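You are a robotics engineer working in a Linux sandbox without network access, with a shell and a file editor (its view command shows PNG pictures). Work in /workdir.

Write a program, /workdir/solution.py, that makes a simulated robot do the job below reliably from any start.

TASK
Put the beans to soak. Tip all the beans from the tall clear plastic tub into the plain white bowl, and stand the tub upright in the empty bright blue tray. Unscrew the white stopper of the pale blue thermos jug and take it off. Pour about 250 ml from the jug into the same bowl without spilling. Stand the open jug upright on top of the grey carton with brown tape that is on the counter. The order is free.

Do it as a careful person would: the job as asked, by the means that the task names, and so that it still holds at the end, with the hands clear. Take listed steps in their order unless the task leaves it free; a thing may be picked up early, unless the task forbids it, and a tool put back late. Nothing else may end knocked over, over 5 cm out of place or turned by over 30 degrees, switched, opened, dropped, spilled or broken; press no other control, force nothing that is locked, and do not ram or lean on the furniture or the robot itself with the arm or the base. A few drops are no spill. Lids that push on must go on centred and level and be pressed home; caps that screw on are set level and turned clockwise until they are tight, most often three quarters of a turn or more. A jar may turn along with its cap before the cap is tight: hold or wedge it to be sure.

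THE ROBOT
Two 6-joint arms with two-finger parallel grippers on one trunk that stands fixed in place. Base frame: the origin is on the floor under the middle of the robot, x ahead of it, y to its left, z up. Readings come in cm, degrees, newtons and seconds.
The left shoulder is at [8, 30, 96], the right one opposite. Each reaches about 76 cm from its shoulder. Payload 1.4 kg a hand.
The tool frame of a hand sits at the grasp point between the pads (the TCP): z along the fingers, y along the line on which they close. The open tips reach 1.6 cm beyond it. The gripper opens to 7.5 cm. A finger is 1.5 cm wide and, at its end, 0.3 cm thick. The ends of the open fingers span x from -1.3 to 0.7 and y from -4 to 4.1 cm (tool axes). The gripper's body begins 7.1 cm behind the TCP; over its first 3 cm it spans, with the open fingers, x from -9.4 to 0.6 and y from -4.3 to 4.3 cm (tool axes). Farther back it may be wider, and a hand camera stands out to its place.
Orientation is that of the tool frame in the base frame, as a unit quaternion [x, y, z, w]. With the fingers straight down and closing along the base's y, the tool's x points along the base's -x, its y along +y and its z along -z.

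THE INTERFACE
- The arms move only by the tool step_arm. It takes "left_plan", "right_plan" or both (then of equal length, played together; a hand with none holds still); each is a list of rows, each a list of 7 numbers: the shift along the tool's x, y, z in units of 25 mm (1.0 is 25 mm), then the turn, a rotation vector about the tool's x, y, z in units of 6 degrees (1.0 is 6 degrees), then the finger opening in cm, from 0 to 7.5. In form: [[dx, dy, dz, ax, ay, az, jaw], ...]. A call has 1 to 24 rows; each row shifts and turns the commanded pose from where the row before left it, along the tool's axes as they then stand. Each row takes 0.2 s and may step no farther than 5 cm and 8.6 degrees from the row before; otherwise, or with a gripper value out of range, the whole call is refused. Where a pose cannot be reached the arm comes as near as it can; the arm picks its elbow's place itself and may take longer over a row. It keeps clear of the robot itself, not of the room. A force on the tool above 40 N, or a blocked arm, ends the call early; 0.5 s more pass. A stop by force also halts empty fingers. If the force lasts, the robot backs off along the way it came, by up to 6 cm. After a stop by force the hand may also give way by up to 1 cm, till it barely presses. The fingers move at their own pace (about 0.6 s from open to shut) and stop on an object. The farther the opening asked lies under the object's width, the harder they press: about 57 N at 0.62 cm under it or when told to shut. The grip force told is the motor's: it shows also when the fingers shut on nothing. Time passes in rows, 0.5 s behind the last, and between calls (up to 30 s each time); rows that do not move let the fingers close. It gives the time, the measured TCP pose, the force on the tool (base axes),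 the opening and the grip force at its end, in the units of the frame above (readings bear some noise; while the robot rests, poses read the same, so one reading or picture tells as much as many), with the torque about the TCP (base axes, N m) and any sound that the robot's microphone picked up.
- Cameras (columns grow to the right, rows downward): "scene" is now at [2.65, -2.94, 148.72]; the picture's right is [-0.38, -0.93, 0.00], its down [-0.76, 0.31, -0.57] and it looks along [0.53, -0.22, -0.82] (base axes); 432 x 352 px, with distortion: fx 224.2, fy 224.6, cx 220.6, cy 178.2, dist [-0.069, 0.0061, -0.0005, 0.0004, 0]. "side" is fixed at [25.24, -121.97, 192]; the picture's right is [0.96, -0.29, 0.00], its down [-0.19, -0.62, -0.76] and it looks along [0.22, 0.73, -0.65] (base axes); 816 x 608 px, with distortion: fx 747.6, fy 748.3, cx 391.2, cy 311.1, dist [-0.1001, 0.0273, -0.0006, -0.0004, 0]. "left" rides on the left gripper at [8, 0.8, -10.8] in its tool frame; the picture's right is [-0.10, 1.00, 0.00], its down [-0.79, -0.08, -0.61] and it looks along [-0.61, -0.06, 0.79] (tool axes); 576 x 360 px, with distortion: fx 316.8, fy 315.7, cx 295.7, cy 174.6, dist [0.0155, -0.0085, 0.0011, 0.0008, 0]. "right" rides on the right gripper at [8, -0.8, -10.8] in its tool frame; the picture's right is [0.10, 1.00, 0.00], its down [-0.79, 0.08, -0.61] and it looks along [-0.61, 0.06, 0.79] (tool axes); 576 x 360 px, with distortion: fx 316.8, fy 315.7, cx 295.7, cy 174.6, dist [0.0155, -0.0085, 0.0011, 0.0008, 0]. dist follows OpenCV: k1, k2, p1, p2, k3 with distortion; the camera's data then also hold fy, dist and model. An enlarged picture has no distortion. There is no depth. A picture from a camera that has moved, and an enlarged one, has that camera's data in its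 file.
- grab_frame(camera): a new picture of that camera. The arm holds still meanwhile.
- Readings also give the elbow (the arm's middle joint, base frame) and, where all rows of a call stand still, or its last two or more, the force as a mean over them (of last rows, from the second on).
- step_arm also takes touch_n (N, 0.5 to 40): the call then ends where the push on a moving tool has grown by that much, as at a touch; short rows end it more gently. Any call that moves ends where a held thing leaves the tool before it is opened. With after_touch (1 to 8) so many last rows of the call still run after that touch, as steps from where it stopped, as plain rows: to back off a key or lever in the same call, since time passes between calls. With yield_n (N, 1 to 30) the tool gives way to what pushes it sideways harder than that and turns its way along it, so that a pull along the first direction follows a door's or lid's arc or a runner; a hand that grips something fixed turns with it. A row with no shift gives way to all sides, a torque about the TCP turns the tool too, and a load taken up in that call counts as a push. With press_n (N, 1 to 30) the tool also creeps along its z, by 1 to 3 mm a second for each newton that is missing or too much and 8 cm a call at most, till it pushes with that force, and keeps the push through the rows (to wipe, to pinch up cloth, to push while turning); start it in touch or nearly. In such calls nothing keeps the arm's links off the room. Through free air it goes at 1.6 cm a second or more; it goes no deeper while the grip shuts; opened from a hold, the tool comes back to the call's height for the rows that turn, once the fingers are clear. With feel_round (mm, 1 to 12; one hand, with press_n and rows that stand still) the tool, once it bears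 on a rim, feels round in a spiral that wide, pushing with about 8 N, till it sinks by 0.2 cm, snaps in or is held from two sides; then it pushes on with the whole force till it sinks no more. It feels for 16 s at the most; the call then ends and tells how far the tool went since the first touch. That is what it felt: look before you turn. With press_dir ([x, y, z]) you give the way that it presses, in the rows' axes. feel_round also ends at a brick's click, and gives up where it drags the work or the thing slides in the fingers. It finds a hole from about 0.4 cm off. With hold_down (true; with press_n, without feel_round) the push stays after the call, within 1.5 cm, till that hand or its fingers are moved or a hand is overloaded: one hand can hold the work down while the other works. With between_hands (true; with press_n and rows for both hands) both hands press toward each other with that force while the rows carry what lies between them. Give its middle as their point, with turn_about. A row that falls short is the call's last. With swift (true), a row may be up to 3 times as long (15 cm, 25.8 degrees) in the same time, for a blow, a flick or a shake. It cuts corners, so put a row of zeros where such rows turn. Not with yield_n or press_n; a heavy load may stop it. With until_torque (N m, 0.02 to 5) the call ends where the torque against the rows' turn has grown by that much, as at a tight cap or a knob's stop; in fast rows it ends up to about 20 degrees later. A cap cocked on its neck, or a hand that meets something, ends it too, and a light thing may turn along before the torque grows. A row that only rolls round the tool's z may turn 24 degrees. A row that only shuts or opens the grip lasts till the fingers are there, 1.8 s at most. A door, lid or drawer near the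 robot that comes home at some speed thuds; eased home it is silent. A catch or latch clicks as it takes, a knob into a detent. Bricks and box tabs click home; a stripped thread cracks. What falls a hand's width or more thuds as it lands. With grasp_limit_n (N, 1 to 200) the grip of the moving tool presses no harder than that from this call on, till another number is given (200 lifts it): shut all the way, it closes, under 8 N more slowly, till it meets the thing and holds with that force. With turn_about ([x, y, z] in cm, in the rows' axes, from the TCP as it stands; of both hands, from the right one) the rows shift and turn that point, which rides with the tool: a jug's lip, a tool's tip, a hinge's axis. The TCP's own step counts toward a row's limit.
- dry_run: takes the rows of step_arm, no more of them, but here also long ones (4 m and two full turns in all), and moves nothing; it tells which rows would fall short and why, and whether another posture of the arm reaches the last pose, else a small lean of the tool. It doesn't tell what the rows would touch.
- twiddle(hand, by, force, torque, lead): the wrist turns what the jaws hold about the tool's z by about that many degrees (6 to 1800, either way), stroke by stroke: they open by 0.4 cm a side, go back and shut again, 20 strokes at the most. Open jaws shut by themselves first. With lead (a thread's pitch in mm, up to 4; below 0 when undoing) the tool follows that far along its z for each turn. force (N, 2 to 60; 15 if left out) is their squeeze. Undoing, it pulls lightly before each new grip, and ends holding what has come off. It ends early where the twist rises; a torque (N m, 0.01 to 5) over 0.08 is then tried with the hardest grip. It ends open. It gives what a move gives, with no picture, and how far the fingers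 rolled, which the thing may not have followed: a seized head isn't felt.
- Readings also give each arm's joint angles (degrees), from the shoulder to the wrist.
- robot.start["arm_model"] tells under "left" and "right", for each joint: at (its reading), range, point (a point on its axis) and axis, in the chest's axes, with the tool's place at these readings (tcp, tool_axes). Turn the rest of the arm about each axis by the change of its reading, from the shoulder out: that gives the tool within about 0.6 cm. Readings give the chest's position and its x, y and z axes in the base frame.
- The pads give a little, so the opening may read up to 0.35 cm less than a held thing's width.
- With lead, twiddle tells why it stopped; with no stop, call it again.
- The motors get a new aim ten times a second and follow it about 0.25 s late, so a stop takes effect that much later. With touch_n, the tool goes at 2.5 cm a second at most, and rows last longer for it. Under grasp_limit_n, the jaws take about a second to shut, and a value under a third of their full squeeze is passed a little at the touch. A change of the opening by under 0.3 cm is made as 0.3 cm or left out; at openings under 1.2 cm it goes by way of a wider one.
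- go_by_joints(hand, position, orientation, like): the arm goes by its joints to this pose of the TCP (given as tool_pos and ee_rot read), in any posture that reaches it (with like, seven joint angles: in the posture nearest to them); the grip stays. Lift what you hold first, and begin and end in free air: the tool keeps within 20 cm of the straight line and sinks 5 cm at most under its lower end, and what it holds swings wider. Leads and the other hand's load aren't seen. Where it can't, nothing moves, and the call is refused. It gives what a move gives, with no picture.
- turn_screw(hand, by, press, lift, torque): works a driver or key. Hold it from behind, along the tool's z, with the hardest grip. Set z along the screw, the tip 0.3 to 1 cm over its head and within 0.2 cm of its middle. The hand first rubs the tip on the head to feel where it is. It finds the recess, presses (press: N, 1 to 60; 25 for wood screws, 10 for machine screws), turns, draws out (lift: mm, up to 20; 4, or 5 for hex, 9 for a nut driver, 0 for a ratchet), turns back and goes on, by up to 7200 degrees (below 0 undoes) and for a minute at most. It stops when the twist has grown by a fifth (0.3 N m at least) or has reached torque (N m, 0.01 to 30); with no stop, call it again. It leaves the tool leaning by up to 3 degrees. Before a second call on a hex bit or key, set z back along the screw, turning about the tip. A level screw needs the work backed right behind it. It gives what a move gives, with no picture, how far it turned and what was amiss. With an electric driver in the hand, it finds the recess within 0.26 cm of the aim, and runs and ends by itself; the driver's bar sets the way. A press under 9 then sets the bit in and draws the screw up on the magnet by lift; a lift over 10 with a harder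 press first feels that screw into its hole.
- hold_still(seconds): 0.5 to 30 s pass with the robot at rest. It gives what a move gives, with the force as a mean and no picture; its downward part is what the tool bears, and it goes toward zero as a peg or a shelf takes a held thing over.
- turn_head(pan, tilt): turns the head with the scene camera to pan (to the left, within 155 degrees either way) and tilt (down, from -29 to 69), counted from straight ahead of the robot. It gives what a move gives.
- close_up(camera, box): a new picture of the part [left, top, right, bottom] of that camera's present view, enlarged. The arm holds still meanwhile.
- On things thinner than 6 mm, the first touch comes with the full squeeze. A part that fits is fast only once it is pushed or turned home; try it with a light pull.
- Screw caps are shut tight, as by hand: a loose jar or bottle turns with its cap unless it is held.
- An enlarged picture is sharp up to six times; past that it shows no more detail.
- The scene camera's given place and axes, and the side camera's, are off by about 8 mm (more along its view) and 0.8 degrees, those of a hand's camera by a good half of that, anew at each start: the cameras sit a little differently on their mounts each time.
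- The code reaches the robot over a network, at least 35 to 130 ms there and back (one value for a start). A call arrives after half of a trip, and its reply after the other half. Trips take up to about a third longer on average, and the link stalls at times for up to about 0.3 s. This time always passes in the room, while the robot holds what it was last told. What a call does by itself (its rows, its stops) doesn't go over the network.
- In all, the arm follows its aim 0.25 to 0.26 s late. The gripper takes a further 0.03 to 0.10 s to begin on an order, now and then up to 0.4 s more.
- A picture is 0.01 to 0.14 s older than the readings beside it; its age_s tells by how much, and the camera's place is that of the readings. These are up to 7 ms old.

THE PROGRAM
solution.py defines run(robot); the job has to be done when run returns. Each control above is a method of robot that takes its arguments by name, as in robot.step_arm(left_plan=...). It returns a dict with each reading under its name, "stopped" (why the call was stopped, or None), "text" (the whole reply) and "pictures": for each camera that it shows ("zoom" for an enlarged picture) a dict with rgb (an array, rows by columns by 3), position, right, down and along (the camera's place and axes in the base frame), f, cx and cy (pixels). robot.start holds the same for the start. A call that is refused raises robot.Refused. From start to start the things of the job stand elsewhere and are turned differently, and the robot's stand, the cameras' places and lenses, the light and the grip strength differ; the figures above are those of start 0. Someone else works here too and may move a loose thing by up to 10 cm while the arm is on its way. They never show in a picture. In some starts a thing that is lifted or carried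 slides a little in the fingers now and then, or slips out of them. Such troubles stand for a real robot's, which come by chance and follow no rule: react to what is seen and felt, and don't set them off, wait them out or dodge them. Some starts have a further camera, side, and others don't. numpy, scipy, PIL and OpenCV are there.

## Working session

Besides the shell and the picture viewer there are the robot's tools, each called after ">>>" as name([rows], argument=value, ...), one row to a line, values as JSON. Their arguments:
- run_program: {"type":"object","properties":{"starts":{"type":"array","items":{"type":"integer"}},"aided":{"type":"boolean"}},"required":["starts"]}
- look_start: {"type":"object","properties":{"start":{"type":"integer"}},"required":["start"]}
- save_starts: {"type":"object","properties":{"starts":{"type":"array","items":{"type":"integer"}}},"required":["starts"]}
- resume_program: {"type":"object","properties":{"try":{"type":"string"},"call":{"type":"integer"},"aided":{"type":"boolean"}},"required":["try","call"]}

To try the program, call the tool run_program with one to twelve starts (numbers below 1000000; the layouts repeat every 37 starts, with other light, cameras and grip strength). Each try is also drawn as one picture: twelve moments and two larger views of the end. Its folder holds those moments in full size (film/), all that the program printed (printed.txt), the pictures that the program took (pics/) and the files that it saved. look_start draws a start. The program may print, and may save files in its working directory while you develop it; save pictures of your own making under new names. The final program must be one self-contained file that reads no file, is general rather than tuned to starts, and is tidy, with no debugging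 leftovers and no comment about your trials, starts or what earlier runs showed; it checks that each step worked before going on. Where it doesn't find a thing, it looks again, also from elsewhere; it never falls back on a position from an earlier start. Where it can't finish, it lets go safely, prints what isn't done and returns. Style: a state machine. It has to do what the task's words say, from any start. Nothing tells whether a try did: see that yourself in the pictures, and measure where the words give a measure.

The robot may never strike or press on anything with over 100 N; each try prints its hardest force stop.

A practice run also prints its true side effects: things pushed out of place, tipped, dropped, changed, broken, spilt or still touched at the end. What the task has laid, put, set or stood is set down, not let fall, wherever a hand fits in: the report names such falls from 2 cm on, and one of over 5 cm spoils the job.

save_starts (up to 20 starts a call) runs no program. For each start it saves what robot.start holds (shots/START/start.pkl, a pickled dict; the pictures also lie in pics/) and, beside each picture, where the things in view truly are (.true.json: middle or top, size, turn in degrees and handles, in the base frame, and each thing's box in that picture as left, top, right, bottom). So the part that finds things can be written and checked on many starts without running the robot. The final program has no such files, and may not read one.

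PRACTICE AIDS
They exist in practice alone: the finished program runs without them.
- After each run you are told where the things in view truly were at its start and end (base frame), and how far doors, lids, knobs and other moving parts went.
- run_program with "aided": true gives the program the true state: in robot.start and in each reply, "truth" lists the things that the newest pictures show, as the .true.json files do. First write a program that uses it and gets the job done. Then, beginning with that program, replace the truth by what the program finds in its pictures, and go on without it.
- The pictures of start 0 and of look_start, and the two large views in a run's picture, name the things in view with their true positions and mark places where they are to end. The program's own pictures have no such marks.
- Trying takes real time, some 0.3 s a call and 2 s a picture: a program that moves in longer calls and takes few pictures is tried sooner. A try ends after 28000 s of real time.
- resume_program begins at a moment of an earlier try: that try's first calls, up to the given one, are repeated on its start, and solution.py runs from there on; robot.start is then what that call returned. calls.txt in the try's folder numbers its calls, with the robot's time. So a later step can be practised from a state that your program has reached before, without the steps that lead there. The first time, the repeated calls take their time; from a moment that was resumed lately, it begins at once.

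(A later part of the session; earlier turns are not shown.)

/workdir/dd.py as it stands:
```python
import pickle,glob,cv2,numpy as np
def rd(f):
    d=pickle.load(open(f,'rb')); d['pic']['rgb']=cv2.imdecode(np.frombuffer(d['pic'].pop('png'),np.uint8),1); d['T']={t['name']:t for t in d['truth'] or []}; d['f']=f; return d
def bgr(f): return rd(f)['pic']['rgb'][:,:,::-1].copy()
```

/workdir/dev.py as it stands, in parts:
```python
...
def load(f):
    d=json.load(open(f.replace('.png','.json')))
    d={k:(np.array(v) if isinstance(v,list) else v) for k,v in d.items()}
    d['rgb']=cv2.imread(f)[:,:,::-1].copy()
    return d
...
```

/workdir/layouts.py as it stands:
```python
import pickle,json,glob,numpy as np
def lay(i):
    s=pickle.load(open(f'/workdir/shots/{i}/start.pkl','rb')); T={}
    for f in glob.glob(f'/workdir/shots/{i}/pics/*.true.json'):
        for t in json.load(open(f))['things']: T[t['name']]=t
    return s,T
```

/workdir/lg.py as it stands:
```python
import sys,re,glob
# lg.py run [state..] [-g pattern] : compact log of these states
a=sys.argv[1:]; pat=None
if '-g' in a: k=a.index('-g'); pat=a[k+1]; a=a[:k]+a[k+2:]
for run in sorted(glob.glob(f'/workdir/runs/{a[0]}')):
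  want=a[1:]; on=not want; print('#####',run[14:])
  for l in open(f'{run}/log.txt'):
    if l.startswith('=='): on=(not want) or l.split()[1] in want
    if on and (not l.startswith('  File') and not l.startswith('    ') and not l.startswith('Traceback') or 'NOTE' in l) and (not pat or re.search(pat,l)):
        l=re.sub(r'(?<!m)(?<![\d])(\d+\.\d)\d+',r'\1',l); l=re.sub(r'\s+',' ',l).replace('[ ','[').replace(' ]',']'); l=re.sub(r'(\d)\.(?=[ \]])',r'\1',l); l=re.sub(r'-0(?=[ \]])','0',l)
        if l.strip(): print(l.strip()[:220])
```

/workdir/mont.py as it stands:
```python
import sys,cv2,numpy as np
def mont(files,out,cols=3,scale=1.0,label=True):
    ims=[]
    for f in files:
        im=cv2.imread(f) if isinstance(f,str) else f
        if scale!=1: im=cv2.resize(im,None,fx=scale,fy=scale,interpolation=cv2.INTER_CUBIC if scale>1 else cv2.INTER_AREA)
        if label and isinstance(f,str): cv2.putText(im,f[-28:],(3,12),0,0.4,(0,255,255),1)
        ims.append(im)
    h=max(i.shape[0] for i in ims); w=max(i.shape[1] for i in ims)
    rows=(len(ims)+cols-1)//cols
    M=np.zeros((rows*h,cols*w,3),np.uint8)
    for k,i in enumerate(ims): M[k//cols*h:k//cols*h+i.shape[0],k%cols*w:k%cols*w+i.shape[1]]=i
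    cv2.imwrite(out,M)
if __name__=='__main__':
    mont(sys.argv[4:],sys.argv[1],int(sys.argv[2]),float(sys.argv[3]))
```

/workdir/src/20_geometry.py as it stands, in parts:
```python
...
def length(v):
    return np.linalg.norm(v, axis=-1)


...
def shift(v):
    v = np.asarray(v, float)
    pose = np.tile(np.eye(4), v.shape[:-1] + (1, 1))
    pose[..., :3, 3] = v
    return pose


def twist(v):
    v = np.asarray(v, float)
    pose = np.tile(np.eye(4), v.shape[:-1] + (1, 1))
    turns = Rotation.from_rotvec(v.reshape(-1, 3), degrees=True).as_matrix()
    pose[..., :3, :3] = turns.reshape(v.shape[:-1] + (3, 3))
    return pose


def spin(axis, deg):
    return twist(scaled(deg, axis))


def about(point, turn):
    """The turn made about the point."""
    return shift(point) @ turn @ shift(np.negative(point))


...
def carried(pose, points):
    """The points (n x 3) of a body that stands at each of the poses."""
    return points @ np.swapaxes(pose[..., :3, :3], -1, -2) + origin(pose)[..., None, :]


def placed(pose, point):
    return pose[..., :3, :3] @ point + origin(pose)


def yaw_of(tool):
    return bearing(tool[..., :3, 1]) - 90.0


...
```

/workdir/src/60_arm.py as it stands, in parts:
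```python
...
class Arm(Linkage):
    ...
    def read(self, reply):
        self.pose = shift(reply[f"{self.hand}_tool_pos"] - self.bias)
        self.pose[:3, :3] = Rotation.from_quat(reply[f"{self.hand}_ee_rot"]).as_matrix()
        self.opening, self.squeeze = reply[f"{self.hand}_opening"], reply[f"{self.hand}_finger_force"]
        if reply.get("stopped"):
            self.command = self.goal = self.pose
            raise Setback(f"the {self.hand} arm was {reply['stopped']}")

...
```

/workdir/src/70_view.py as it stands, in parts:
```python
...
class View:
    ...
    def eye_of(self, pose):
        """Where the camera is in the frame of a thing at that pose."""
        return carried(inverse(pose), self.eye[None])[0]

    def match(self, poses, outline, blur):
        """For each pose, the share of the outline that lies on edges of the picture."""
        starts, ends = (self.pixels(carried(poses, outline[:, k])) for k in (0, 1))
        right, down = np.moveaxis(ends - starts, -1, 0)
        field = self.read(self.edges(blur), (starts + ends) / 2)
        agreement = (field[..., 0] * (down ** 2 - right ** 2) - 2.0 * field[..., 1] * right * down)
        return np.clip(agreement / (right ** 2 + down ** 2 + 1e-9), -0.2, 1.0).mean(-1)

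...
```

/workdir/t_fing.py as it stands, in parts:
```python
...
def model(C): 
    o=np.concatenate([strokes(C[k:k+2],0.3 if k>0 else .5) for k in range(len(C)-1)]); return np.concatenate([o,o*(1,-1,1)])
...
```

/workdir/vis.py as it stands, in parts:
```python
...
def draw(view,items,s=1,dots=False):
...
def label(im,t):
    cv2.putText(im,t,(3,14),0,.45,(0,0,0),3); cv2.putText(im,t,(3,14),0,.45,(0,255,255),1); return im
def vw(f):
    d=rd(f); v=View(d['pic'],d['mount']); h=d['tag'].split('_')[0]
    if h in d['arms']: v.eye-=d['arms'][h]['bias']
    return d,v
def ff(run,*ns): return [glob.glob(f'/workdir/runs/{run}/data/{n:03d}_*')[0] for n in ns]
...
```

View /tmp/m.png

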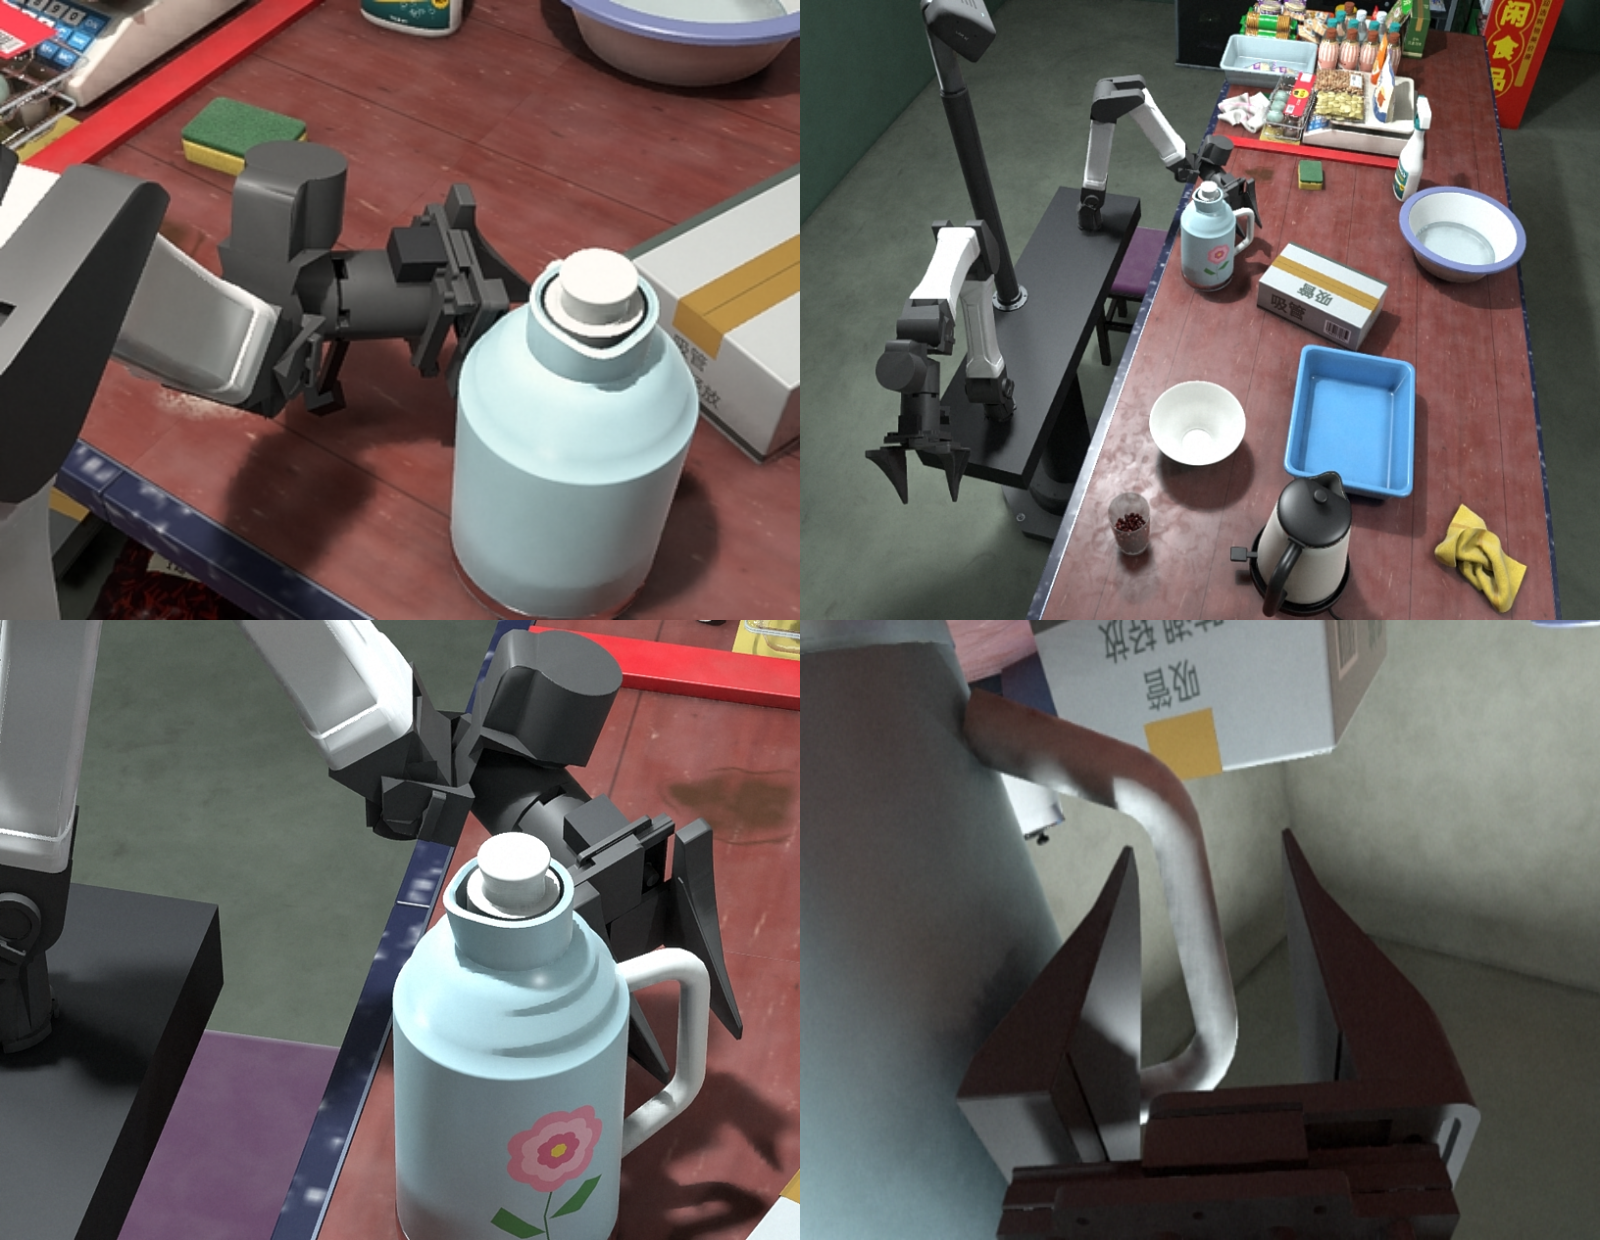

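```bash
cd /workdir; python lg.py 030_start83 | awk '/== take_tub/{f=1} f' | cut -c1-185 | head -120
```

```text
== take_tub 399 t406 real 1983
#129 inspect tub m0.88 [51.5 -40.2 84.9] y137 t0.7 guess [0 -0.1 -0.1] t0.0 true [51.1 -39 85] y153 t0
#130 inspect tub m0.68 [54.2 -42.8 82.1] y144 t1.9 guess [-3.3 3.3 -2.9] t0.0 true [51.1 -39 85] y153 t0
#131 inspect tub m0.40 [66 -47.8 88.4] y138 t2.1 guess [1 1.3 3.4] t0.0 true [51.1 -39 85] y153 t0
standing tub [51.4 -40.2 85] 137
[404 419] r travel at [44.2 -34.1 94.3] err [-0.5 0 -0.2] [0 1 0] W 0.0 op 7.4 F 0
#132 inspect tub m0.22 [51.3 -40.7 84.2] y139 t1.4 guess [-0.1 -0.6 -0.8] t0.0 true [51.1 -39 85] y153 t0
#134 inspect tub m0.36 [65.8 -47.6 88.6] y143 t2.4 guess [3.9 -2.9 3.6] t0.0 true [51.1 -39 85] y153 t0
#135 inspect tub m0.21 [49.6 -39.3 86.6] y144 t1.9 guess [-3.3 -3.7 1.6] t0.0 true [51.1 -39 85] y153 t0
[409 421] r settle at [44.9 -34 94.5] err [0.1 0 0] [0 0 0] W 0.0 op 7.4 F 0
#136 sight tub m0.42 off [1.7 1.2 0.6] rot [-4 7 -3] bias [0 0 0] tub [51.1, -39.0, 90.5] y153 t0 stopper [41.1, -58.7, 87.3] y127 t0
[411 423] r glide at [47.4 -36.5 92.1] err [0.1 0 0.1] [0 0 0] W 0.0 op 7.4 F 1
[411 423] r settle at [47.4 -36.5 92.1] err [0.1 0 0.1] [0 0 0] W 0.0 op 7.4 F 1
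#137 sight tub m0.52 off [-2.4 -0.4 -0.9] rot [-3 -1 2] bias [2.1 -0.3 0.6] tub [51.2, -39.0, 90.5] y154 t0 stopper [41.1, -58.7, 87.3] y127 t0
[413 425] r glide at [51.5 -40.1 92.1] err [0.1 0.1 0.1] [0 0 0] W 0.0 op 7.4 F 0
[413 425] r settle at [51.5 -40.1 92.1] err [0.1 0.1 0.1] [0 0 0] W 0.0 op 7.4 F 0
#138 sight tub m0.56 off [0.2 0 0.1] rot [-4 1 2] bias [0 1 -0.3] tub [51.3, -39.0, 90.5] y155 t0 stopper [41.1, -58.7, 87.3] y127 t0
[415 427] r set_jaw at [51.6 -40 92] err [0.3 0.1 0.2] [0 0 0] W 0.0 op 7.2 F 17
[416 428] r relax at [51.5 -39.9 92.1] err [0 0.1 0] [0 0 0] W 0.0 op 7.2 F 18
[421 431] r lift at [51.4 -39.4 96.2] err [-0.2 0 -0.8] [0 1 0] W 1.5 op 7.2 F 18
== tip_beans 421 t431 real 2078
#139 sight tub m0.54 off [0.1 0.3 0] rot [-3 1 -2] bias [0.1 0.4 -0.2] tub [51.2, -39.1, 94.6] y155 t1 stopper [41.1, -58.7, 87.3] y127 t0
NOTE 423 step_arm stopped in row 5 (right hand): the held thing left the tool; the commanded pose is now the measured one
[423 435] r travel at [51.7 -37.3 99.1] err [0 0 0] [0 0 0] W 1.5 op 4.6 F 0
!! SETBACK tip_beans Setback('the right arm was stopped in row 5 (right hand): the held thing left the tool; the commanded pose is now the measured one')
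== recover 423 t435 real 2109
== let_go 425 t437 real 2115
[426 438] r relax at [51.7 -37.2 99.1] err [0 0 0] [0 0 0] W 0.0 op 0.0 F 30
[427 440] r release at [51.7 -37.2 99.1] err [0 0 0] [0 0 0] W 0.0 op 7.4 F 0
[428 441] r glide at [49 -35.6 100.2] err [0.4 0 0.1] [0 0 0] W 0.0 op 7.4 F 0
[429 443] r glide at [47.4 -34.9 106.5] err [0 -0.1 -0.7] [0 1 0] W 0.0 op 7.4 F 0
[430 446] r travel at [15 -62 111.6] err [0 0 -0.4] [0 0 0] W 0.0 op 7.4 F 0
[431 447] r hop at [15.1 -62 111.8] err [0.1 0 -0.2] [0 0 0] W 0.0 op 7.4 F 0
== review 431 t447 real 2145
#140 inspect tub_top m0.89 [53.4 -39.8 84] y-30 t0.9 guess [1.9 -2 -1] t0.0 true [52.1 -37.7 85] y172 t0
standing tub_top [52.5 -39 85] -30
#141 inspect bowl m0.96 [50.3 -15.4 84.9] y165 t1.0 guess [0.2 -0.1 -0.1] t0.0 true [49.7 -14.2 85] y46 t0
#142 inspect tray m0.92 [82.2 -14.5 85.2] y94 t1.0 guess [-0.2 0.1 0.2] t0.0 true [81.6 -13.4 85] y94 tNone
#143 inspect tub m0.85 [52.4 -38.8 84.9] y-31 t0.6 guess [1 -1.1 -0.1] t0.0 true [52.1 -37.7 85] y172 t0
== take_tub 435 t447 real 2162
#145 inspect tub m0.87 [53.3 -39.6 84.1] y142 t0.5 guess [0.4 -0.3 -0.9] t0.0 true [52.1 -37.7 85] y172 t0
#146 inspect tub m0.42 [56.9 -42.2 81.4] y140 t1.9 guess [-3.5 3.1 -3.6] t0.0 true [52.1 -37.7 85] y172 t0
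standing tub [52.5 -39 85] 142
[439 454] r travel at [44.5 -34 94.2] err [-0.5 0 -0.3] [0 0 0] W 0.0 op 7.4 F 0
#147 inspect tub m0.26 [52.3 -39.8 85.3] y144 t1.5 guess [-0.3 -0.8 0.3] t0.0 true [52.1 -37.7 85] y172 t0
#149 inspect tub m0.41 [66.1 -47.8 88.3] y149 t2.0 guess [0 0.2 3.3] t0.0 true [52.1 -37.7 85] y172 t0
#150 inspect tub m0.26 [53.9 -40.9 85.4] y150 t2.8 guess [-1.6 -1.9 0.4] t0.0 true [52.1 -37.7 85] y172 t0
#151 inspect tub m0.31 [46.8 -43.5 84.2] y141 t2.7 guess [0.3 -6 -0.8] t0.0 true [52.1 -37.7 85] y172 t0
[445 457] r settle at [45.1 -34 94.5] err [0.1 0 0] [0 0 0] W 0.0 op 7.4 F 0
#152 sight tub m0.37 off [2.9 1.4 3.2] rot [-9 8 -3] bias [0 0 0] tub [52.1, -37.7, 90.5] y172 t0 stopper [41.1, -58.7, 87.3] y127 t0
!! SETBACK take_tub Setback('the right hand does not see the tub')
== recover 446 t457 real 2210
== let_go 448 t460 real 2214
[449 460] r relax at [45.1 -34 94.5] err [0 0 0] [0 0 0] W 0.0 op 7.4 F 0
[450 462] r release at [45.1 -34 94.5] err [0 0 0] [0 0 0] W 0.0 op 7.4 F 0
[451 463] r glide at [42.5 -32.1 95.7] err [0.3 0 0.1] [0 0 0] W 0.0 op 7.4 F 0
[452 465] r glide at [40.9 -31.3 102] err [-0.1 0 -0.5] [0 1 0] W 0.0 op 7.4 F 0
[453 468] r travel at [14.9 -62 111.8] err [-0.1 0 -0.2] [0 0 0] W 0.0 op 7.4 F 0
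[454 469] r hop at [14.9 -62 111.8] err [-0.1 0 -0.2] [0 0 0] W 0.0 op 7.4 F 0
== review 454 t469 real 2229
#153 inspect tub_top m0.89 [53.1 -39.5 84.3] y142 t0.8 guess [0.5 -0.5 -0.7] t0.0 true [52.1 -37.7 85] y172 t0
standing tub_top [52.5 -38.9 85] 142
#154 inspect bowl m0.96 [50.3 -15.3 84.9] y165 t0.9 guess [0.2 -0.1 -0.1] t0.0 true [49.7 -14.2 85] y46 t0
#155 inspect tray m0.92 [82.4 -14.6 85.1] y94 t1.1 guess [0 0 0.1] t0.0 true [81.6 -13.4 85] y94 tNone
#156 inspect tub m0.88 [53.3 -39.6 84.1] y141 t0.7 guess [0.8 -0.6 -0.9] t0.0 true [52.1 -37.7 85] y172 t0
== take_tub 458 t469 real 2241
#158 inspect tub m0.87 [53.5 -39.8 83.9] y141 t0.6 guess [1 -0.8 -1.1] t0.0 true [52.1 -37.7 85] y172 t0
#159 inspect tub m0.33 [57.4 -42.6 81.4] y138 t0.9 guess [-4.1 2.4 -3.6] t0.0 true [52.1 -37.7 85] y172 t0
#160 inspect tub m0.38 [72.5 -52.2 84.1] y135 t2.3 guess [6.5 0.4 -0.9] t0.0 true [52.1 -37.7 85] y172 t0
standing tub [52.5 -39 85] 141
[463 477] r travel at [44.6 -34.1 94.2] err [-0.4 -0.1 -0.3] [0 1 0] W 0.0 op 7.4 F 0
#161 inspect tub m0.23 [52.3 -39.8 85.4] y140 t1.1 guess [-0.3 -0.8 0.4] t0.0 true [52.1 -37.7 85] y172 t0
#163 inspect tub m0.41 [66.5 -48.1 87.9] y145 t2.4 guess [0.4 -0.1 2.9] t0.0 true [52.1 -37.7 85] y172 t0
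#164 inspect tub m0.24 [50.2 -39.3 82.5] y140 t0.7 guess [-5.3 -0.3 -2.5] t0.0 true [52.1 -37.7 85] y172 t0
[468 479] r settle at [45.2 -34.1 94.7] err [0.1 0 0.2] [0 0 0] W 0.0 op 7.4 F 0
#165 sight tub m0.39 off [2.8 1.4 3.2] rot [-9 8 -1] bias [0 0 0] tub [52.1, -37.7, 90.5] y172 t0 stopper [41.1, -58.7, 87.3] y127 t0
[470 482] r glide at [48 -36 92.2] err [0.1 0 0.2] [0 -1 0] W 0.0 op 7.4 F 0
[470 482] r settle at [48 -36 92.2] err [0.1 0 0.2] [0 -1 0] W 0.0 op 7.4 F 0
#166 sight tub m0.38 off [-0.1 1.1 -0.7] rot [-5 -2 1] bias [3.1 -0.4 3.2] tub [52.7, -37.7, 90.5] y-180 t1 stopper [41.1, -58.7, 87.3] y127 t0
[472 484] r glide at [52.7 -39.2 92.8] err [0.2 -0.2 0.8] [-1 -1 -1] W 0.0 op 7.4 F 2
[475 486] r settle at [53 -39 92.6] err [0.4 0 0.6] [0 -1 0] W 0.0 op 7.5 F 2
#167 sight tub m0.35 off [0.7 0.2 1.4] rot [-4 -9 1] bias [3.6 0.6 2.5] tub [55.7, -39.0, 91.3] y-174 t28 stopper [41.1, -58.7, 87.3] y127 t0
[477 487] r hop at [52.3 -39 91.3] err [-0.3 0.1 -0.7] [0 1 0] W 0.0 op 7.5 F 1
[480 489] r settle at [52.4 -38.9 91.4] err [-0.2 0.1 -0.6] [0 1 0] W 0.0 op 7.4 F 2
#168 sight tub m0.40 off [0.2 -0.1 0.5] rot [-4 -9 -2] bias [4.4 0.3 3.8] tub [55.9, -38.9, 91.3] y-174 t28 stopper [41.1, -58.7, 87.3] y127 t0
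[482 491] r hop at [52.3 -38.8 91.1] err [-0.2 0.2 -0.9] [0 1 0] W 0.0 op 7.5 F 2
[485 493] r settle at [52.6 -39.1 91.7] err [0.1 0 -0.3] [0 0 0] W 0.0 op 7.4 F 2
#169 sight tub m0.46 off [0.7 -0.2 0.7] rot [-6 -9 1] bias [4.5 0.2 4.4] tub [58.2, -40.2, 91.5] y-178 t4 stopper [41.1, -58.7, 87.3] y127 t0
[487 494] r hop at [52.5 -39 92] err [0 0 0] [1 -1 0] W 0.0 op 7.4 F 2
[487 494] r settle at [52.5 -39 92] err [0 0 0] [1 -1 0] W 0.0 op 7.4 F 2
#170 sight tub m0.43 off [0.7 -0.1 1] rot [-9 -3 1] bias [5 -0.4 5] tub [58.5, -40.9, 92.5] y-178 t6 stopper [41.1, -58.7, 87.3] y127 t0
[489 496] r hop at [52.6 -39.1 92.6] err [0 -0.1 0.6] [0 -1 0] W 0.0 op 7.4 F 2
!! SETBACK take_tub Setback('the right hand does not get round the tub')
== recover 489 t496 real 2341
== let_go 491 t498 real 2345
[492 498] r relax at [52.4 -39.1 92.2] err [-0.2 0.1 -0.4] [0 1 0] W 0.0 op 7.4 F 2
[493 500] r release at [52.3 -39.1 92.2] err [-0.2 0.1 -0.4] [0 1 0] W 0.0 op 7.4 F 2
[494 501] r glide at [49.6 -37.2 92.3] err [0 0 -1.3] [0 2 1] W 0.0 op 7.4 F 2
[495 503] r glide at [48.1 -36.4 98.6] err [-0.3 0 -2.1] [0 3 1] W 0.0 op 7.4 F 2
[496 506] r travel at [14.9 -61.7 110.8] err [-0.1 0.3 -1.2] [2 1 0] W 0.0 op 7.4 F 1
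[497 508] r hop at [14.8 -61.6 110.9] err [-0.2 0.4 -1.1] [3 1 0] W 0.0 op 7.5 F 2
== review 497 t508 real 2368
#171 inspect tub_top m0.24 [52.5 -39.3 82.8] y141 t4.0 guess [0 -0.2 -2.2] t0.0 true [14.8 -63.8 85] y142 t2
standing tub_top [51.2 -37.7 85] 141
#172 inspect bowl m0.96 [50.4 -15.4 84.8] y165 t1.1 guess [0.3 -0.1 -0.2] t0.0 true [49.7 -14.2 85] y46 t0
#173 inspect tray m0.92 [82.4 -14.6 85.1] y94 t1.0 guess [0 0 0.1] t0.0 true [81.6 -13.4 85] y94 tNone
#174 inspect tub m0.11 [51.9 -39.8 85.3] y140 t1.7 guess [-0.7 -0.8 0.3] t0.0 true [14.8 -63.8 85] y142 t2
#176 inspect tub m0.40 [68.5 -49.4 86.6] y142 t2.4 guess [2.5 -1.4 1.6] t0.0 true [14.8 -63.8 85] y142 t2
== take_tub 503 t508 real 2380
#178 inspect tub m0.41 [66.8 -48.3 87.6] y144 t2.2 guess [0.7 1.2 2.6] t0.0 true [14.8 -63.8 85] y142 t2
#180 inspect tub m0.36 [70.4 -50.7 86] y149 t2.5 guess [4.4 -1.1 1] t0.0 true [14.8 -63.8 85] y142 t2
#181 inspect tub m0.17 [44.5 -27.4 84.7] y155 t0.3 guess [-3.6 -0.3 -0.3] t0.0 true [14.8 -63.8 85] y142 t2
#183 inspect tub m0.41 [67.8 -48.8 87] y146 t2.3 guess [1.7 -0.8 2] t0.0 true [14.8 -63.8 85] y142 t2
#185 inspect tub m0.34 [69.1 -49.7 87] y146 t2.5 guess [3 1.3 2] t0.0 true [14.8 -63.8 85] y142 t2
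#186 inspect tub m0.18 [48.9 -24.6 85.8] y158 t0.6 guess [0.9 2.4 0.8] t0.0 true [14.8 -63.8 85] y142 t2
!! SETBACK take_tub Setback('the tub is not to be seen')
== recover 516 t516 real 2407
== let_go 518 t519 real 2412
== review 518 t519 real 2412
#187 inspect tub_top m0.21 [52.2 -40.6 82.7] y141 t3.9 guess [-0.4 -1.5 -2.3] t0.0 true [14.8 -63.7 85] y142 t2
```

```bash
cd /workdir; python lg.py '030_*' take_tub -g 'sight' | cut -c1-110; cat > /tmp/a.py <<'E'
exec(open('vis.py').read())
ims=[]
n80=[f for f in sorted(glob.glob('runs/030_start80/data/*_tub.pkl')) if 'right_tub' in f][:2]
for f in ff('030_start83',136,137,152,166)+n80:
    d,v=vw(f)
    ims.append(label(draw(v,[(d['seen'],tub_outline,(0,0,255)),(d['guess'],tub_outline,(0,255,0))],1),f[-24:]+' %.2f'%d['match']))
cv2.imwrite('/tmp/m.png',np.vstack([np.hstack(ims[:3]),np.hstack(ims[3:])]))
E
python /tmp/a.py
```

```text
##### 030_start106
#150 sight tub m0.58 off [0.9 0.2 0.9] rot [3 -1 2] bias [0 0 0] tub [51.4, -59.9, 90.5] y-103 t0
#151 sight tub m0.58 off [-0.2 0 0] rot [3 -1 -2] bias [0.8 -0.5 0.9] tub [51.4, -59.9, 90.5] y-103 t0
#152 sight tub m0.50 off [-0.1 0 -0.1] rot [2 -1 2] bias [0.6 -0.3 0.9] tub [51.5, -60.0, 90.5] y-102 t0
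##### 030_start110
#239 sight tub m0.37 off [3.9 -0.6 0] rot [-1 4 -1] bias [0 0 0] tub [41.7, -50.4, 90.5] y85 t0 stopper [37.7,
#240 sight tub m0.40 off [-2.3 0 0.6] rot [0 6 -3] bias [2 -3.5 0] tub [41.7, -50.4, 90.5] y85 t0 stopper [37.
#241 sight tub m0.46 off [-0.8 -0.1 -0.8] rot [0 3 0] bias [0.6 -1.7 0.6] tub [42.1, -51.0, 90.5] y98 t0 stopp
#242 sight tub m0.48 off [-0.4 0.1 -0.3] rot [-1 1 0] bias [0 -1.1 -0.2] tub [42.1, -51.0, 90.5] y98 t0 stoppe
#243 sight tub m0.47 off [0.2 -0.1 0.2] rot [-1 2 -1] bias [-0.2 -0.7 -0.5] tub [42.1, -51.0, 90.5] y98 t0 sto
##### 030_start80
#119 sight tub m0.42 off [2.6 -1.2 4.1] rot [-5 4 3] bias [0 0 0] tub [52.4, -32.1, 90.5] y113 t0 stopper [36.
#132 sight tub m0.46 off [0.6 0.2 0.8] rot [-2 0 1] bias [0 0 0] tub [52.4, -32.1, 90.5] y113 t0 stopper [36.3
#133 sight tub m0.47 off [-0.1 0.1 0.1] rot [-2 -1 -1] bias [0.6 0.1 0.8] tub [52.4, -32.1, 90.5] y113 t0 stop
#134 sight tub m0.50 off [0.4 0.1 -0.3] rot [-2 -2 -1] bias [0.5 0.2 0.8] tub [53.2, -32.4, 90.5] y97 t0 stopp
#135 sight tub m0.50 off [-0.1 0 0] rot [-2 -2 -1] bias [0.8 0.2 0.5] tub [53.2, -32.4, 90.5] y97 t0 stopper [
##### 030_start83
#136 sight tub m0.42 off [1.7 1.2 0.6] rot [-4 7 -3] bias [0 0 0] tub [51.1, -39.0, 90.5] y153 t0 stopper [41.
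#137 sight tub m0.52 off [-2.4 -0.4 -0.9] rot [-3 -1 2] bias [2.1 -0.3 0.6] tub [51.2, -39.0, 90.5] y154 t0 st
#138 sight tub m0.56 off [0.2 0 0.1] rot [-4 1 2] bias [0 1 -0.3] tub [51.3, -39.0, 90.5] y155 t0 stopper [41.
#152 sight tub m0.37 off [2.9 1.4 3.2] rot [-9 8 -3] bias [0 0 0] tub [52.1, -37.7, 90.5] y172 t0 stopper [41.
#165 sight tub m0.39 off [2.8 1.4 3.2] rot [-9 8 -1] bias [0 0 0] tub [52.1, -37.7, 90.5] y172 t0 stopper [41.
#166 sight tub m0.38 off [-0.1 1.1 -0.7] rot [-5 -2 1] bias [3.1 -0.4 3.2] tub [52.7, -37.7, 90.5] y-180 t1 st
#167 sight tub m0.35 off [0.7 0.2 1.4] rot [-4 -9 1] bias [3.6 0.6 2.5] tub [55.7, -39.0, 91.3] y-174 t28 stop
#168 sight tub m0.40 off [0.2 -0.1 0.5] rot [-4 -9 -2] bias [4.4 0.3 3.8] tub [55.9, -38.9, 91.3] y-174 t28 st
#169 sight tub m0.46 off [0.7 -0.2 0.7] rot [-6 -9 1] bias [4.5 0.2 4.4] tub [58.2, -40.2, 91.5] y-178 t4 stop
#170 sight tub m0.43 off [0.7 -0.1 1] rot [-9 -3 1] bias [5 -0.4 5] tub [58.5, -40.9, 92.5] y-178 t6 stopper [
##### 030_start84
##### 030_start86
#125 sight tub m0.46 off [-0.1 -1.9 0.7] rot [-1 2 -2] bias [0 0 0] tub [38.4, -44.6, 90.5] y10 t0 stopper [42
#126 sight tub m0.60 off [-1.6 0 -0.2] rot [-2 1 2] bias [0.5 -1.9 0.7] tub [38.4, -44.6, 90.5] y10 t0 stopper
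#127 sight tub m0.59 off [0 0.1 0] rot [-2 0 -2] bias [-1 -2.4 0.6] tub [38.4, -44.6, 90.5] y11 t0 stopper [42
##### 030_start87
#134 sight tub m0.52 off [0.2 0.7 1.2] rot [-2 -3 -2] bias [0 0 0] tub [32.1, -44.9, 90.5] y123 t0 stopper [38
#135 sight tub m0.52 off [0.1 -0.7 -0.1] rot [-1 -2 -2] bias [0.7 0 1.2] tub [32.1, -44.9, 90.5] y123 t0 stopp
#136 sight tub m0.52 off [0.7 -0.1 -0.7] rot [-2 -3 -1] bias [0.2 -0.3 1.1] tub [32.6, -46.4, 90.5] y148 t0 st
#137 sight tub m0.54 off [-0.1 0 0] rot [-2 -3 -5] bias [0.2 -1 0.4] tub [32.6, -46.4, 90.5] y148 t0 stopper [
##### 030_start89
#154 sight tub m0.38 off [1.1 -1 1] rot [1 1 -1] bias [0 0 0] tub [51.6, -35.6, 90.5] y71 t0 stopper [39.6, -5
#155 sight tub m0.43 off [-0.5 0 -1.8] rot [-3 2 2] bias [0.1 -1.5 1] tub [51.6, -35.6, 90.5] y71 t0 stopper [
#156 sight tub m0.53 off [-0.3 -0.1 0] rot [-3 2 0] bias [-0.2 -1.1 -0.7] tub [51.6, -35.6, 90.5] y70 t0 stopp
##### 030_start90
#127 sight tub m0.45 off [2 -0.4 1.1] rot [2 1 0] bias [0 0 0] tub [32.7, -37.1, 90.5] y61 t0 stopper [45.8, -
#128 sight tub m0.56 off [-1.8 -0.6 -0.4] rot [3 -1 1] bias [0.7 -1.9 1.1] tub [33.0, -37.3, 90.5] y65 t0 stop
#129 sight tub m0.54 off [0.5 0.1 0] rot [3 -1 1] bias [-0.8 -0.6 0.7] tub [33.5, -37.8, 90.5] y76 t0 stopper 
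#130 sight tub m0.51 off [0 0 -0.1] rot [2 -2 0] bias [-0.4 -1 0.7] tub [33.5, -37.8, 90.5] y76 t0 stopper [45
##### 030_start91
#229 sight tub m0.53 off [0.1 0.6 0.6] rot [1 -1 2] bias [0 0 0] tub [45.0, -43.6, 90.5] y33 t0 stopper [36.0,
#230 sight tub m0.61 off [0 0 0] rot [1 -1 -2] bias [0.4 0.4 0.6] tub [45.0, -43.6, 90.5] y33 t0 stopper [36.0
#231 sight tub m0.51 off [-0.2 -0.1 -0.1] rot [1 -1 1] bias [0.4 0.4 0.7] tub [45.0, -43.6, 90.5] y33 t0 stopp
##### 030_start92
#120 sight tub m0.57 off [1.2 1.3 0.8] rot [-6 -1 -3] bias [0 0 0] tub [41.4, -25.2, 90.5] y134 t0 stopper [36
#121 sight tub m0.58 off [-0.2 0 0.1] rot [-6 0 1] bias [0.2 1.8 0.8] tub [41.4, -25.2, 90.5] y134 t0 stopper 
#122 sight tub m0.61 off [0.5 -0.3 -0.3] rot [-5 -2 1] bias [0.1 1.7 0.9] tub [42.3, -24.5, 90.5] y153 t0 stop
#123 sight tub m0.58 off [0 0 0] rot [-5 -3 3] bias [0.7 1.8 0.5] tub [42.3, -24.5, 90.5] y153 t0 stopper [36.
##### 030_start93
#133 sight tub m0.44 off [3.6 1.2 0] rot [-4 3 -2] bias [0 0 0] tub [51.6, -38.4, 90.5] y35 t0 stopper [36.5, 
#134 sight tub m0.45 off [-2.4 -0.3 -0.2] rot [-4 2 2] bias [3 -2.3 0] tub [51.7, -38.4, 90.5] y36 t0 stopper 
#135 sight tub m0.51 off [-0.5 -0.1 -0.3] rot [-5 1 0] bias [1.4 -0.5 -0.2] tub [51.8, -38.5, 90.5] y38 t0 sto
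#136 sight tub m0.52 off [-0.2 0.2 -0.1] rot [-4 0 0] bias [1.1 -0.1 -0.5] tub [51.7, -38.5, 90.5] y38 t0 stop
```

View /tmp/m.png

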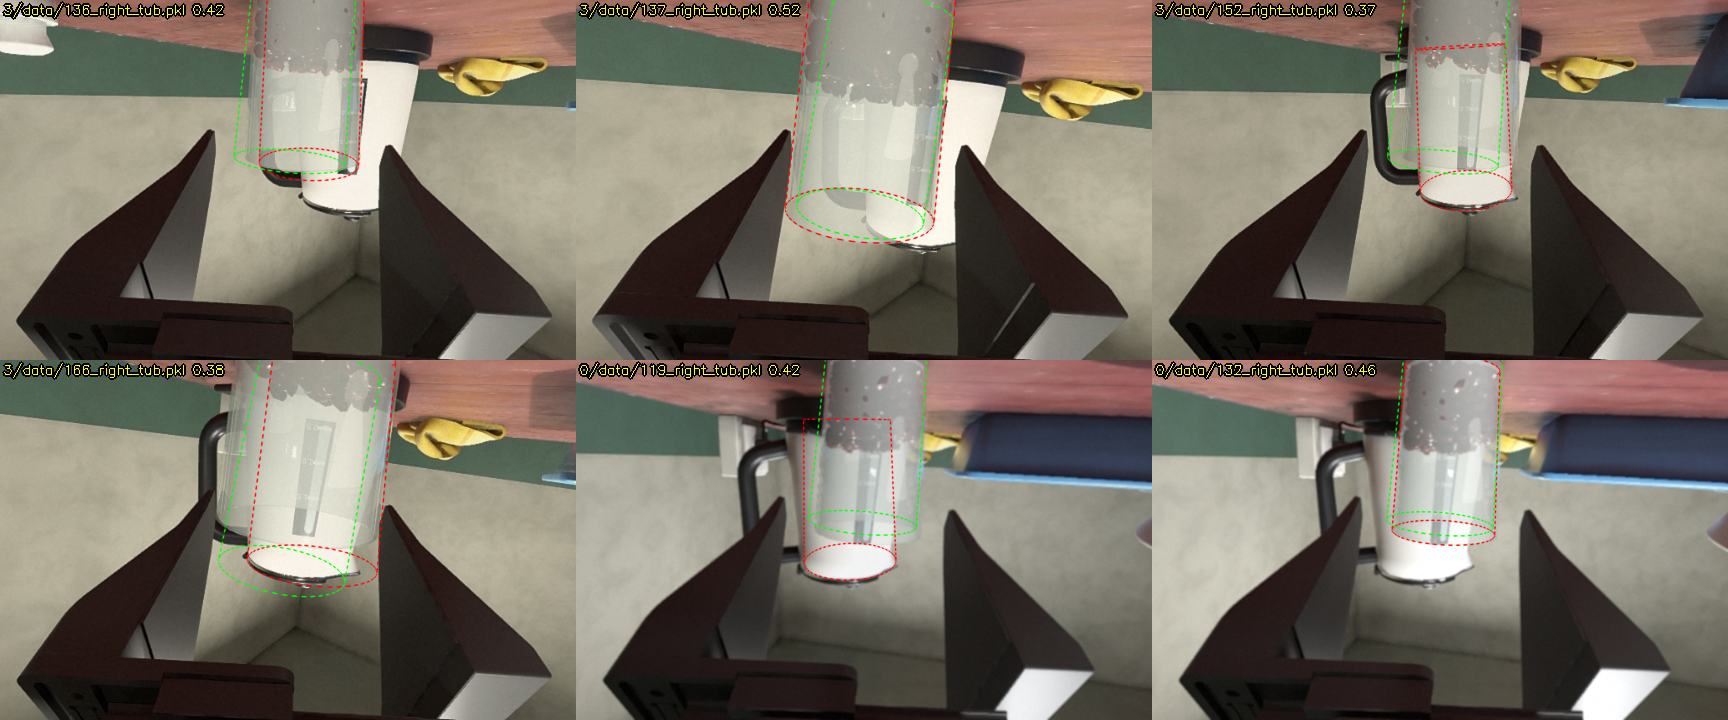

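```bash
cd /workdir; cat > t_sight.py <<'E'
"""first sights of each approach, with a reference from the later sights"""
exec(open('vis.py').read())
import sys,os
PART={'tub':BY_SIDES,'handle':BY_HANDLE,'knob':BY_KNOB}
cases=[]
for run in sorted(glob.glob('runs/020_*')+glob.glob('runs/030_*')):
    fs=[f for f in sorted(glob.glob(run+'/data/*')) if f.split('/')[-1].split('_')[1] in('left','right')]
    ds=[rd(f) for f in fs]
    k=0
    while k<len(ds):
        d=ds[k]; hand,name=d['tag'].split('_'); a=d['arms'][hand]
        if np.abs(a['bias']).max()<1e-6 and a['opening']>4.8 and a['weight']==0 and k+2<len(ds) and ds[k+1]['tag']==ds[k+2]['tag']==d['tag']:
            m=PART[name].middle
            est=[e['arms'][hand]['bias']+placed(e['seen'],m)-placed(e['guess'],m) for e in ds[k:k+3]]
            key='bean tub' if name=='tub' else 'thermos jug'
            mv=[np.array(e['T'][key]['centre'])-d['T'][key]['centre'] if key in e['T'] and key in d['T'] else np.zeros(3) for e in ds[k:k+3]]
            if np.abs(ds[k+1]['arms'][hand]['bias']).max()>1e-6 and ds[k+2]['match']>0.4 and length(mv[2])<1.3:
                cases.append(dict(f=d['f'],f2=ds[k+1]['f'],name=name,ref=est[2]-mv[2],old=est[0],old2=est[1],m=d['match']))
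        k+=1
pickle.dump(cases,open('/tmp/cases.pkl','wb'))
for name in PART:
    cs=[c for c in cases if c['name']==name]
    R=np.array([spin(Z,-yaw_of(rd(c['f'])['arms'][rd(c['f'])['tag'].split('_')[0]]['pose']))[:3,:3] for c in cs])
    ref=np.einsum('nij,nj->ni',R,np.array([c['ref'] for c in cs])); err=np.einsum('nij,nj->ni',R,np.array([c['old']-c['ref'] for c in cs]))
    print(name,len(cs),'ref mean',ref.mean(0),'sd',ref.std(0),'max',abs(ref).max(0),'err>1:',(length(err)>1).sum(), 'sd',err.std(0))
E
python t_sight.py
```

```text
tub 19 ref mean [-0.23 -0.39  0.45] sd [0.58 1.1  0.62] max [1.66 2.02 1.66] err>1: 8 sd [1.06 0.29 0.48]
handle 26 ref mean [-0.02 -0.51  0.12] sd [0.89 0.93 0.78] max [1.85 2.57 1.93] err>1: 5 sd [0.76 0.24 0.41]
knob 47 ref mean [-0.32  0.25  0.63] sd [0.91 0.85 0.77] max [2.65 3.   2.3 ] err>1: 1 sd [0.37 0.32 0.29]
```

```bash
cd /workdir; cat > t_sight2.py <<'E'
exec(open('vis.py').read())
import sys
PART={'tub':BY_SIDES,'handle':BY_HANDLE,'knob':BY_KNOB}
cases=pickle.load(open('/tmp/cases.pkl','rb'))
def fit(self, model, pose, spread, pivot, prior, n0=4000, n=600, div=9.0, seed=0):
    def posed(steps): return pose @ shift(steps[..., :3]) @ about(pivot, twist(steps[..., 3:]))
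    spread, dice = np.asarray(spread, float), np.random.default_rng(seed)
    reach = self.focal[0] * spread[:3].max() / length(carried(pose, np.array([pivot]))[0] - self.eye)
    trials = dice.uniform(-1.0, 1.0, (n0, 6)) * [1.0, 1.0, 1.0, 0.5, 0.5, 0.5]
    best = np.zeros((1, 6))
    for blur in np.geomspace(max(reach / div, 1.5), 1.2, 6).round(1).repeat(2):
        outline = model(self.eye_of(posed(best[0] * spread)))
        scores = self.match(posed(trials * spread), outline, blur) - dot(trials*prior, trials)
        best = trials[np.argsort(-scores)[:40]]
        parents = best[dice.integers(40, size=(3, n))]
        trials = parents[0] + 0.6 * (parents[1] - parents[2]) + dice.normal(size=(n, 6)) * blur / reach / 2.0
        trials = np.vstack([best, np.clip(trials, -1.2, 1.2)])
    pose = posed(best[0] * spread)
    return pose, float(self.match(pose[None], outline, 1.5)[0])
def multi(v,p,g,reaches,k):
    fs=[fit(v,p.outline,g,(r,r,r,8,8,6),p.middle,0.01) for r in reaches]
    return max(fs,key=lambda f:f[1]-k*length(placed(f[0],p.middle)-placed(g,p.middle))**2)
P=np.array([1,1,1,0,0,0.]); Q=1-P
V={'old':lambda v,p,g:fit(v,p.outline,g,(4,4,4,8,8,6),p.middle,0.01),
 'r3':lambda v,p,g:fit(v,p.outline,g,(3,3,2.5,8,8,6),p.middle,0.01),
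 'r3p':lambda v,p,g:fit(v,p.outline,g,(3,3,2.5,8,8,6),p.middle,0.06*P+0.02*Q),
 'r3pp':lambda v,p,g:fit(v,p.outline,g,(3,3,2.5,8,8,6),p.middle,0.12*P+0.03*Q),
 'r3p_fine':lambda v,p,g:fit(v,p.outline,g,(3,3,2.5,8,8,6),p.middle,0.06*P+0.02*Q,n0=12000,div=16.),
 'multi':lambda v,p,g:multi(v,p,g,(1.2,2.2,3.5),0.005),
}
for key in sys.argv[1:]:
  t=time.time()
  for name in PART:
    es=[];ms=[]
    for c in cases:
        if c['name']!=name: continue
        d,v=vw(c['f']); p=PART[name]; s,m=V[key](v,p,d['guess'])
        es.append(length(placed(s,p.middle)-placed(d['guess'],p.middle)-c['ref'])); ms.append(m)
    es=np.array(es); print(key,name,'>1:',(es>1).sum(),'worst',np.sort(es)[-4:],'med %.2f'%np.median(es),'m %.3f min %.2f'%(np.mean(ms),min(ms)))
  print('  s/fit %.2f'%((time.time()-t)/len(cases)))
E
(python t_sight2.py old r3 r3p > /tmp/o1 &  python t_sight2.py r3pp r3p_fine multi > /tmp/o2; wait); sleep 1; cat /tmp/o1 /tmp/o2
```

```text
old tub >1: 8 worst [2.48 2.54 3.21 3.77] med 0.88 m 0.516 min 0.37
old handle >1: 5 worst [1.38 1.9  2.08 2.19] med 0.47 m 0.528 min 0.40
old knob >1: 3 worst [0.97 1.03 1.13 1.91] med 0.45 m 0.539 min 0.38
  s/fit 0.48
r3 tub >1: 7 worst [1.67 1.94 2.48 2.6 ] med 0.67 m 0.521 min 0.38
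r3 handle >1: 4 worst [1.33 1.44 2.14 2.6 ] med 0.42 m 0.525 min 0.40
r3 knob >1: 3 worst [0.96 1.07 1.07 2.  ] med 0.43 m 0.538 min 0.38
  s/fit 0.46
r3p tub >1: 6 worst [1.64 1.64 1.87 1.89] med 0.65 m 0.522 min 0.38
r3p handle >1: 0 worst [0.89 0.89 0.94 0.95] med 0.41 m 0.527 min 0.40
r3p knob >1: 1 worst [0.87 0.91 0.99 1.06] med 0.42 m 0.538 min 0.37
  s/fit 0.46
r3pp tub >1: 3 worst [0.83 1.02 1.67 1.85] med 0.56 m 0.521 min 0.38
r3pp handle >1: 1 worst [0.83 0.89 0.94 1.59] med 0.48 m 0.525 min 0.39
r3pp knob >1: 0 worst [0.88 0.91 0.92 0.95] med 0.41 m 0.536 min 0.36
  s/fit 0.46
r3p_fine tub >1: 4 worst [1.02 1.02 1.65 1.7 ] med 0.68 m 0.525 min 0.41
r3p_fine handle >1: 1 worst [0.91 0.97 0.99 1.34] med 0.45 m 0.528 min 0.40
r3p_fine knob >1: 1 worst [0.86 0.93 1.   1.07] med 0.40 m 0.538 min 0.36
  s/fit 0.80
multi tub >1: 4 worst [1.03 1.03 1.63 1.64] med 0.66 m 0.527 min 0.41
multi handle >1: 1 worst [0.81 0.81 0.96 1.  ] med 0.48 m 0.529 min 0.40
multi knob >1: 2 worst [0.92 0.95 1.05 1.05] med 0.43 m 0.543 min 0.40
  s/fit 1.24
```

```bash
cd /workdir; cat > /tmp/a.py <<'E'
import sys; sys.argv=['x']
exec(open('t_sight2.py').read())
ims=[]; p=BY_SIDES
fs=[]
for c in cases:
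    if c['name']=='tub':
        d,v=vw(c['f']); s,m=V['r3pp'](v,p,d['guess'])
        if length(placed(s,p.middle)-placed(d['guess'],p.middle)-c['ref'])>1: fs.append(c['f']); print(c['f'],c['ref'])
for f in fs[:3]+ff('030_start83',152,165)+ff('030_start80',119):
    d,v=vw(f); s,m=V['r3pp'](v,p,d['guess'])
    print(f,m,placed(s,p.middle)-placed(d['guess'],p.middle))
    ims.append(label(draw(v,[(s,tub_outline,(0,0,255))],1),f[-34:]+' %.2f'%m))
cv2.imwrite('/tmp/m.png',np.vstack([np.hstack(ims[:3]),np.hstack(ims[3:])]))
E
python /tmp/a.py
```

```text
runs/020_start7/data/165_right_tub.pkl [-1.32 -0.83  1.66]
runs/030_start86/data/125_right_tub.pkl [-1.05 -2.31  0.6 ]
runs/030_start89/data/154_right_tub.pkl [-0.52 -0.98 -0.71]
runs/020_start7/data/165_right_tub.pkl 0.6686280319740887 [-0.67 -0.58  2.41]
runs/030_start86/data/125_right_tub.pkl 0.45698003047609337 [ 0.55 -1.85  0.74]
runs/030_start89/data/154_right_tub.pkl 0.3795238832578321 [ 0.03 -1.41  1.01]
/workdir/runs/030_start83/data/152_right_tub.pkl 0.37783197848145517 [ 1.27  0.55 -0.17]
/workdir/runs/030_start83/data/165_right_tub.pkl 0.38756137391055945 [0.22 1.08 1.69]
/workdir/runs/030_start80/data/119_right_tub.pkl 0.43241942800120775 [0.58 0.11 0.81]
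```

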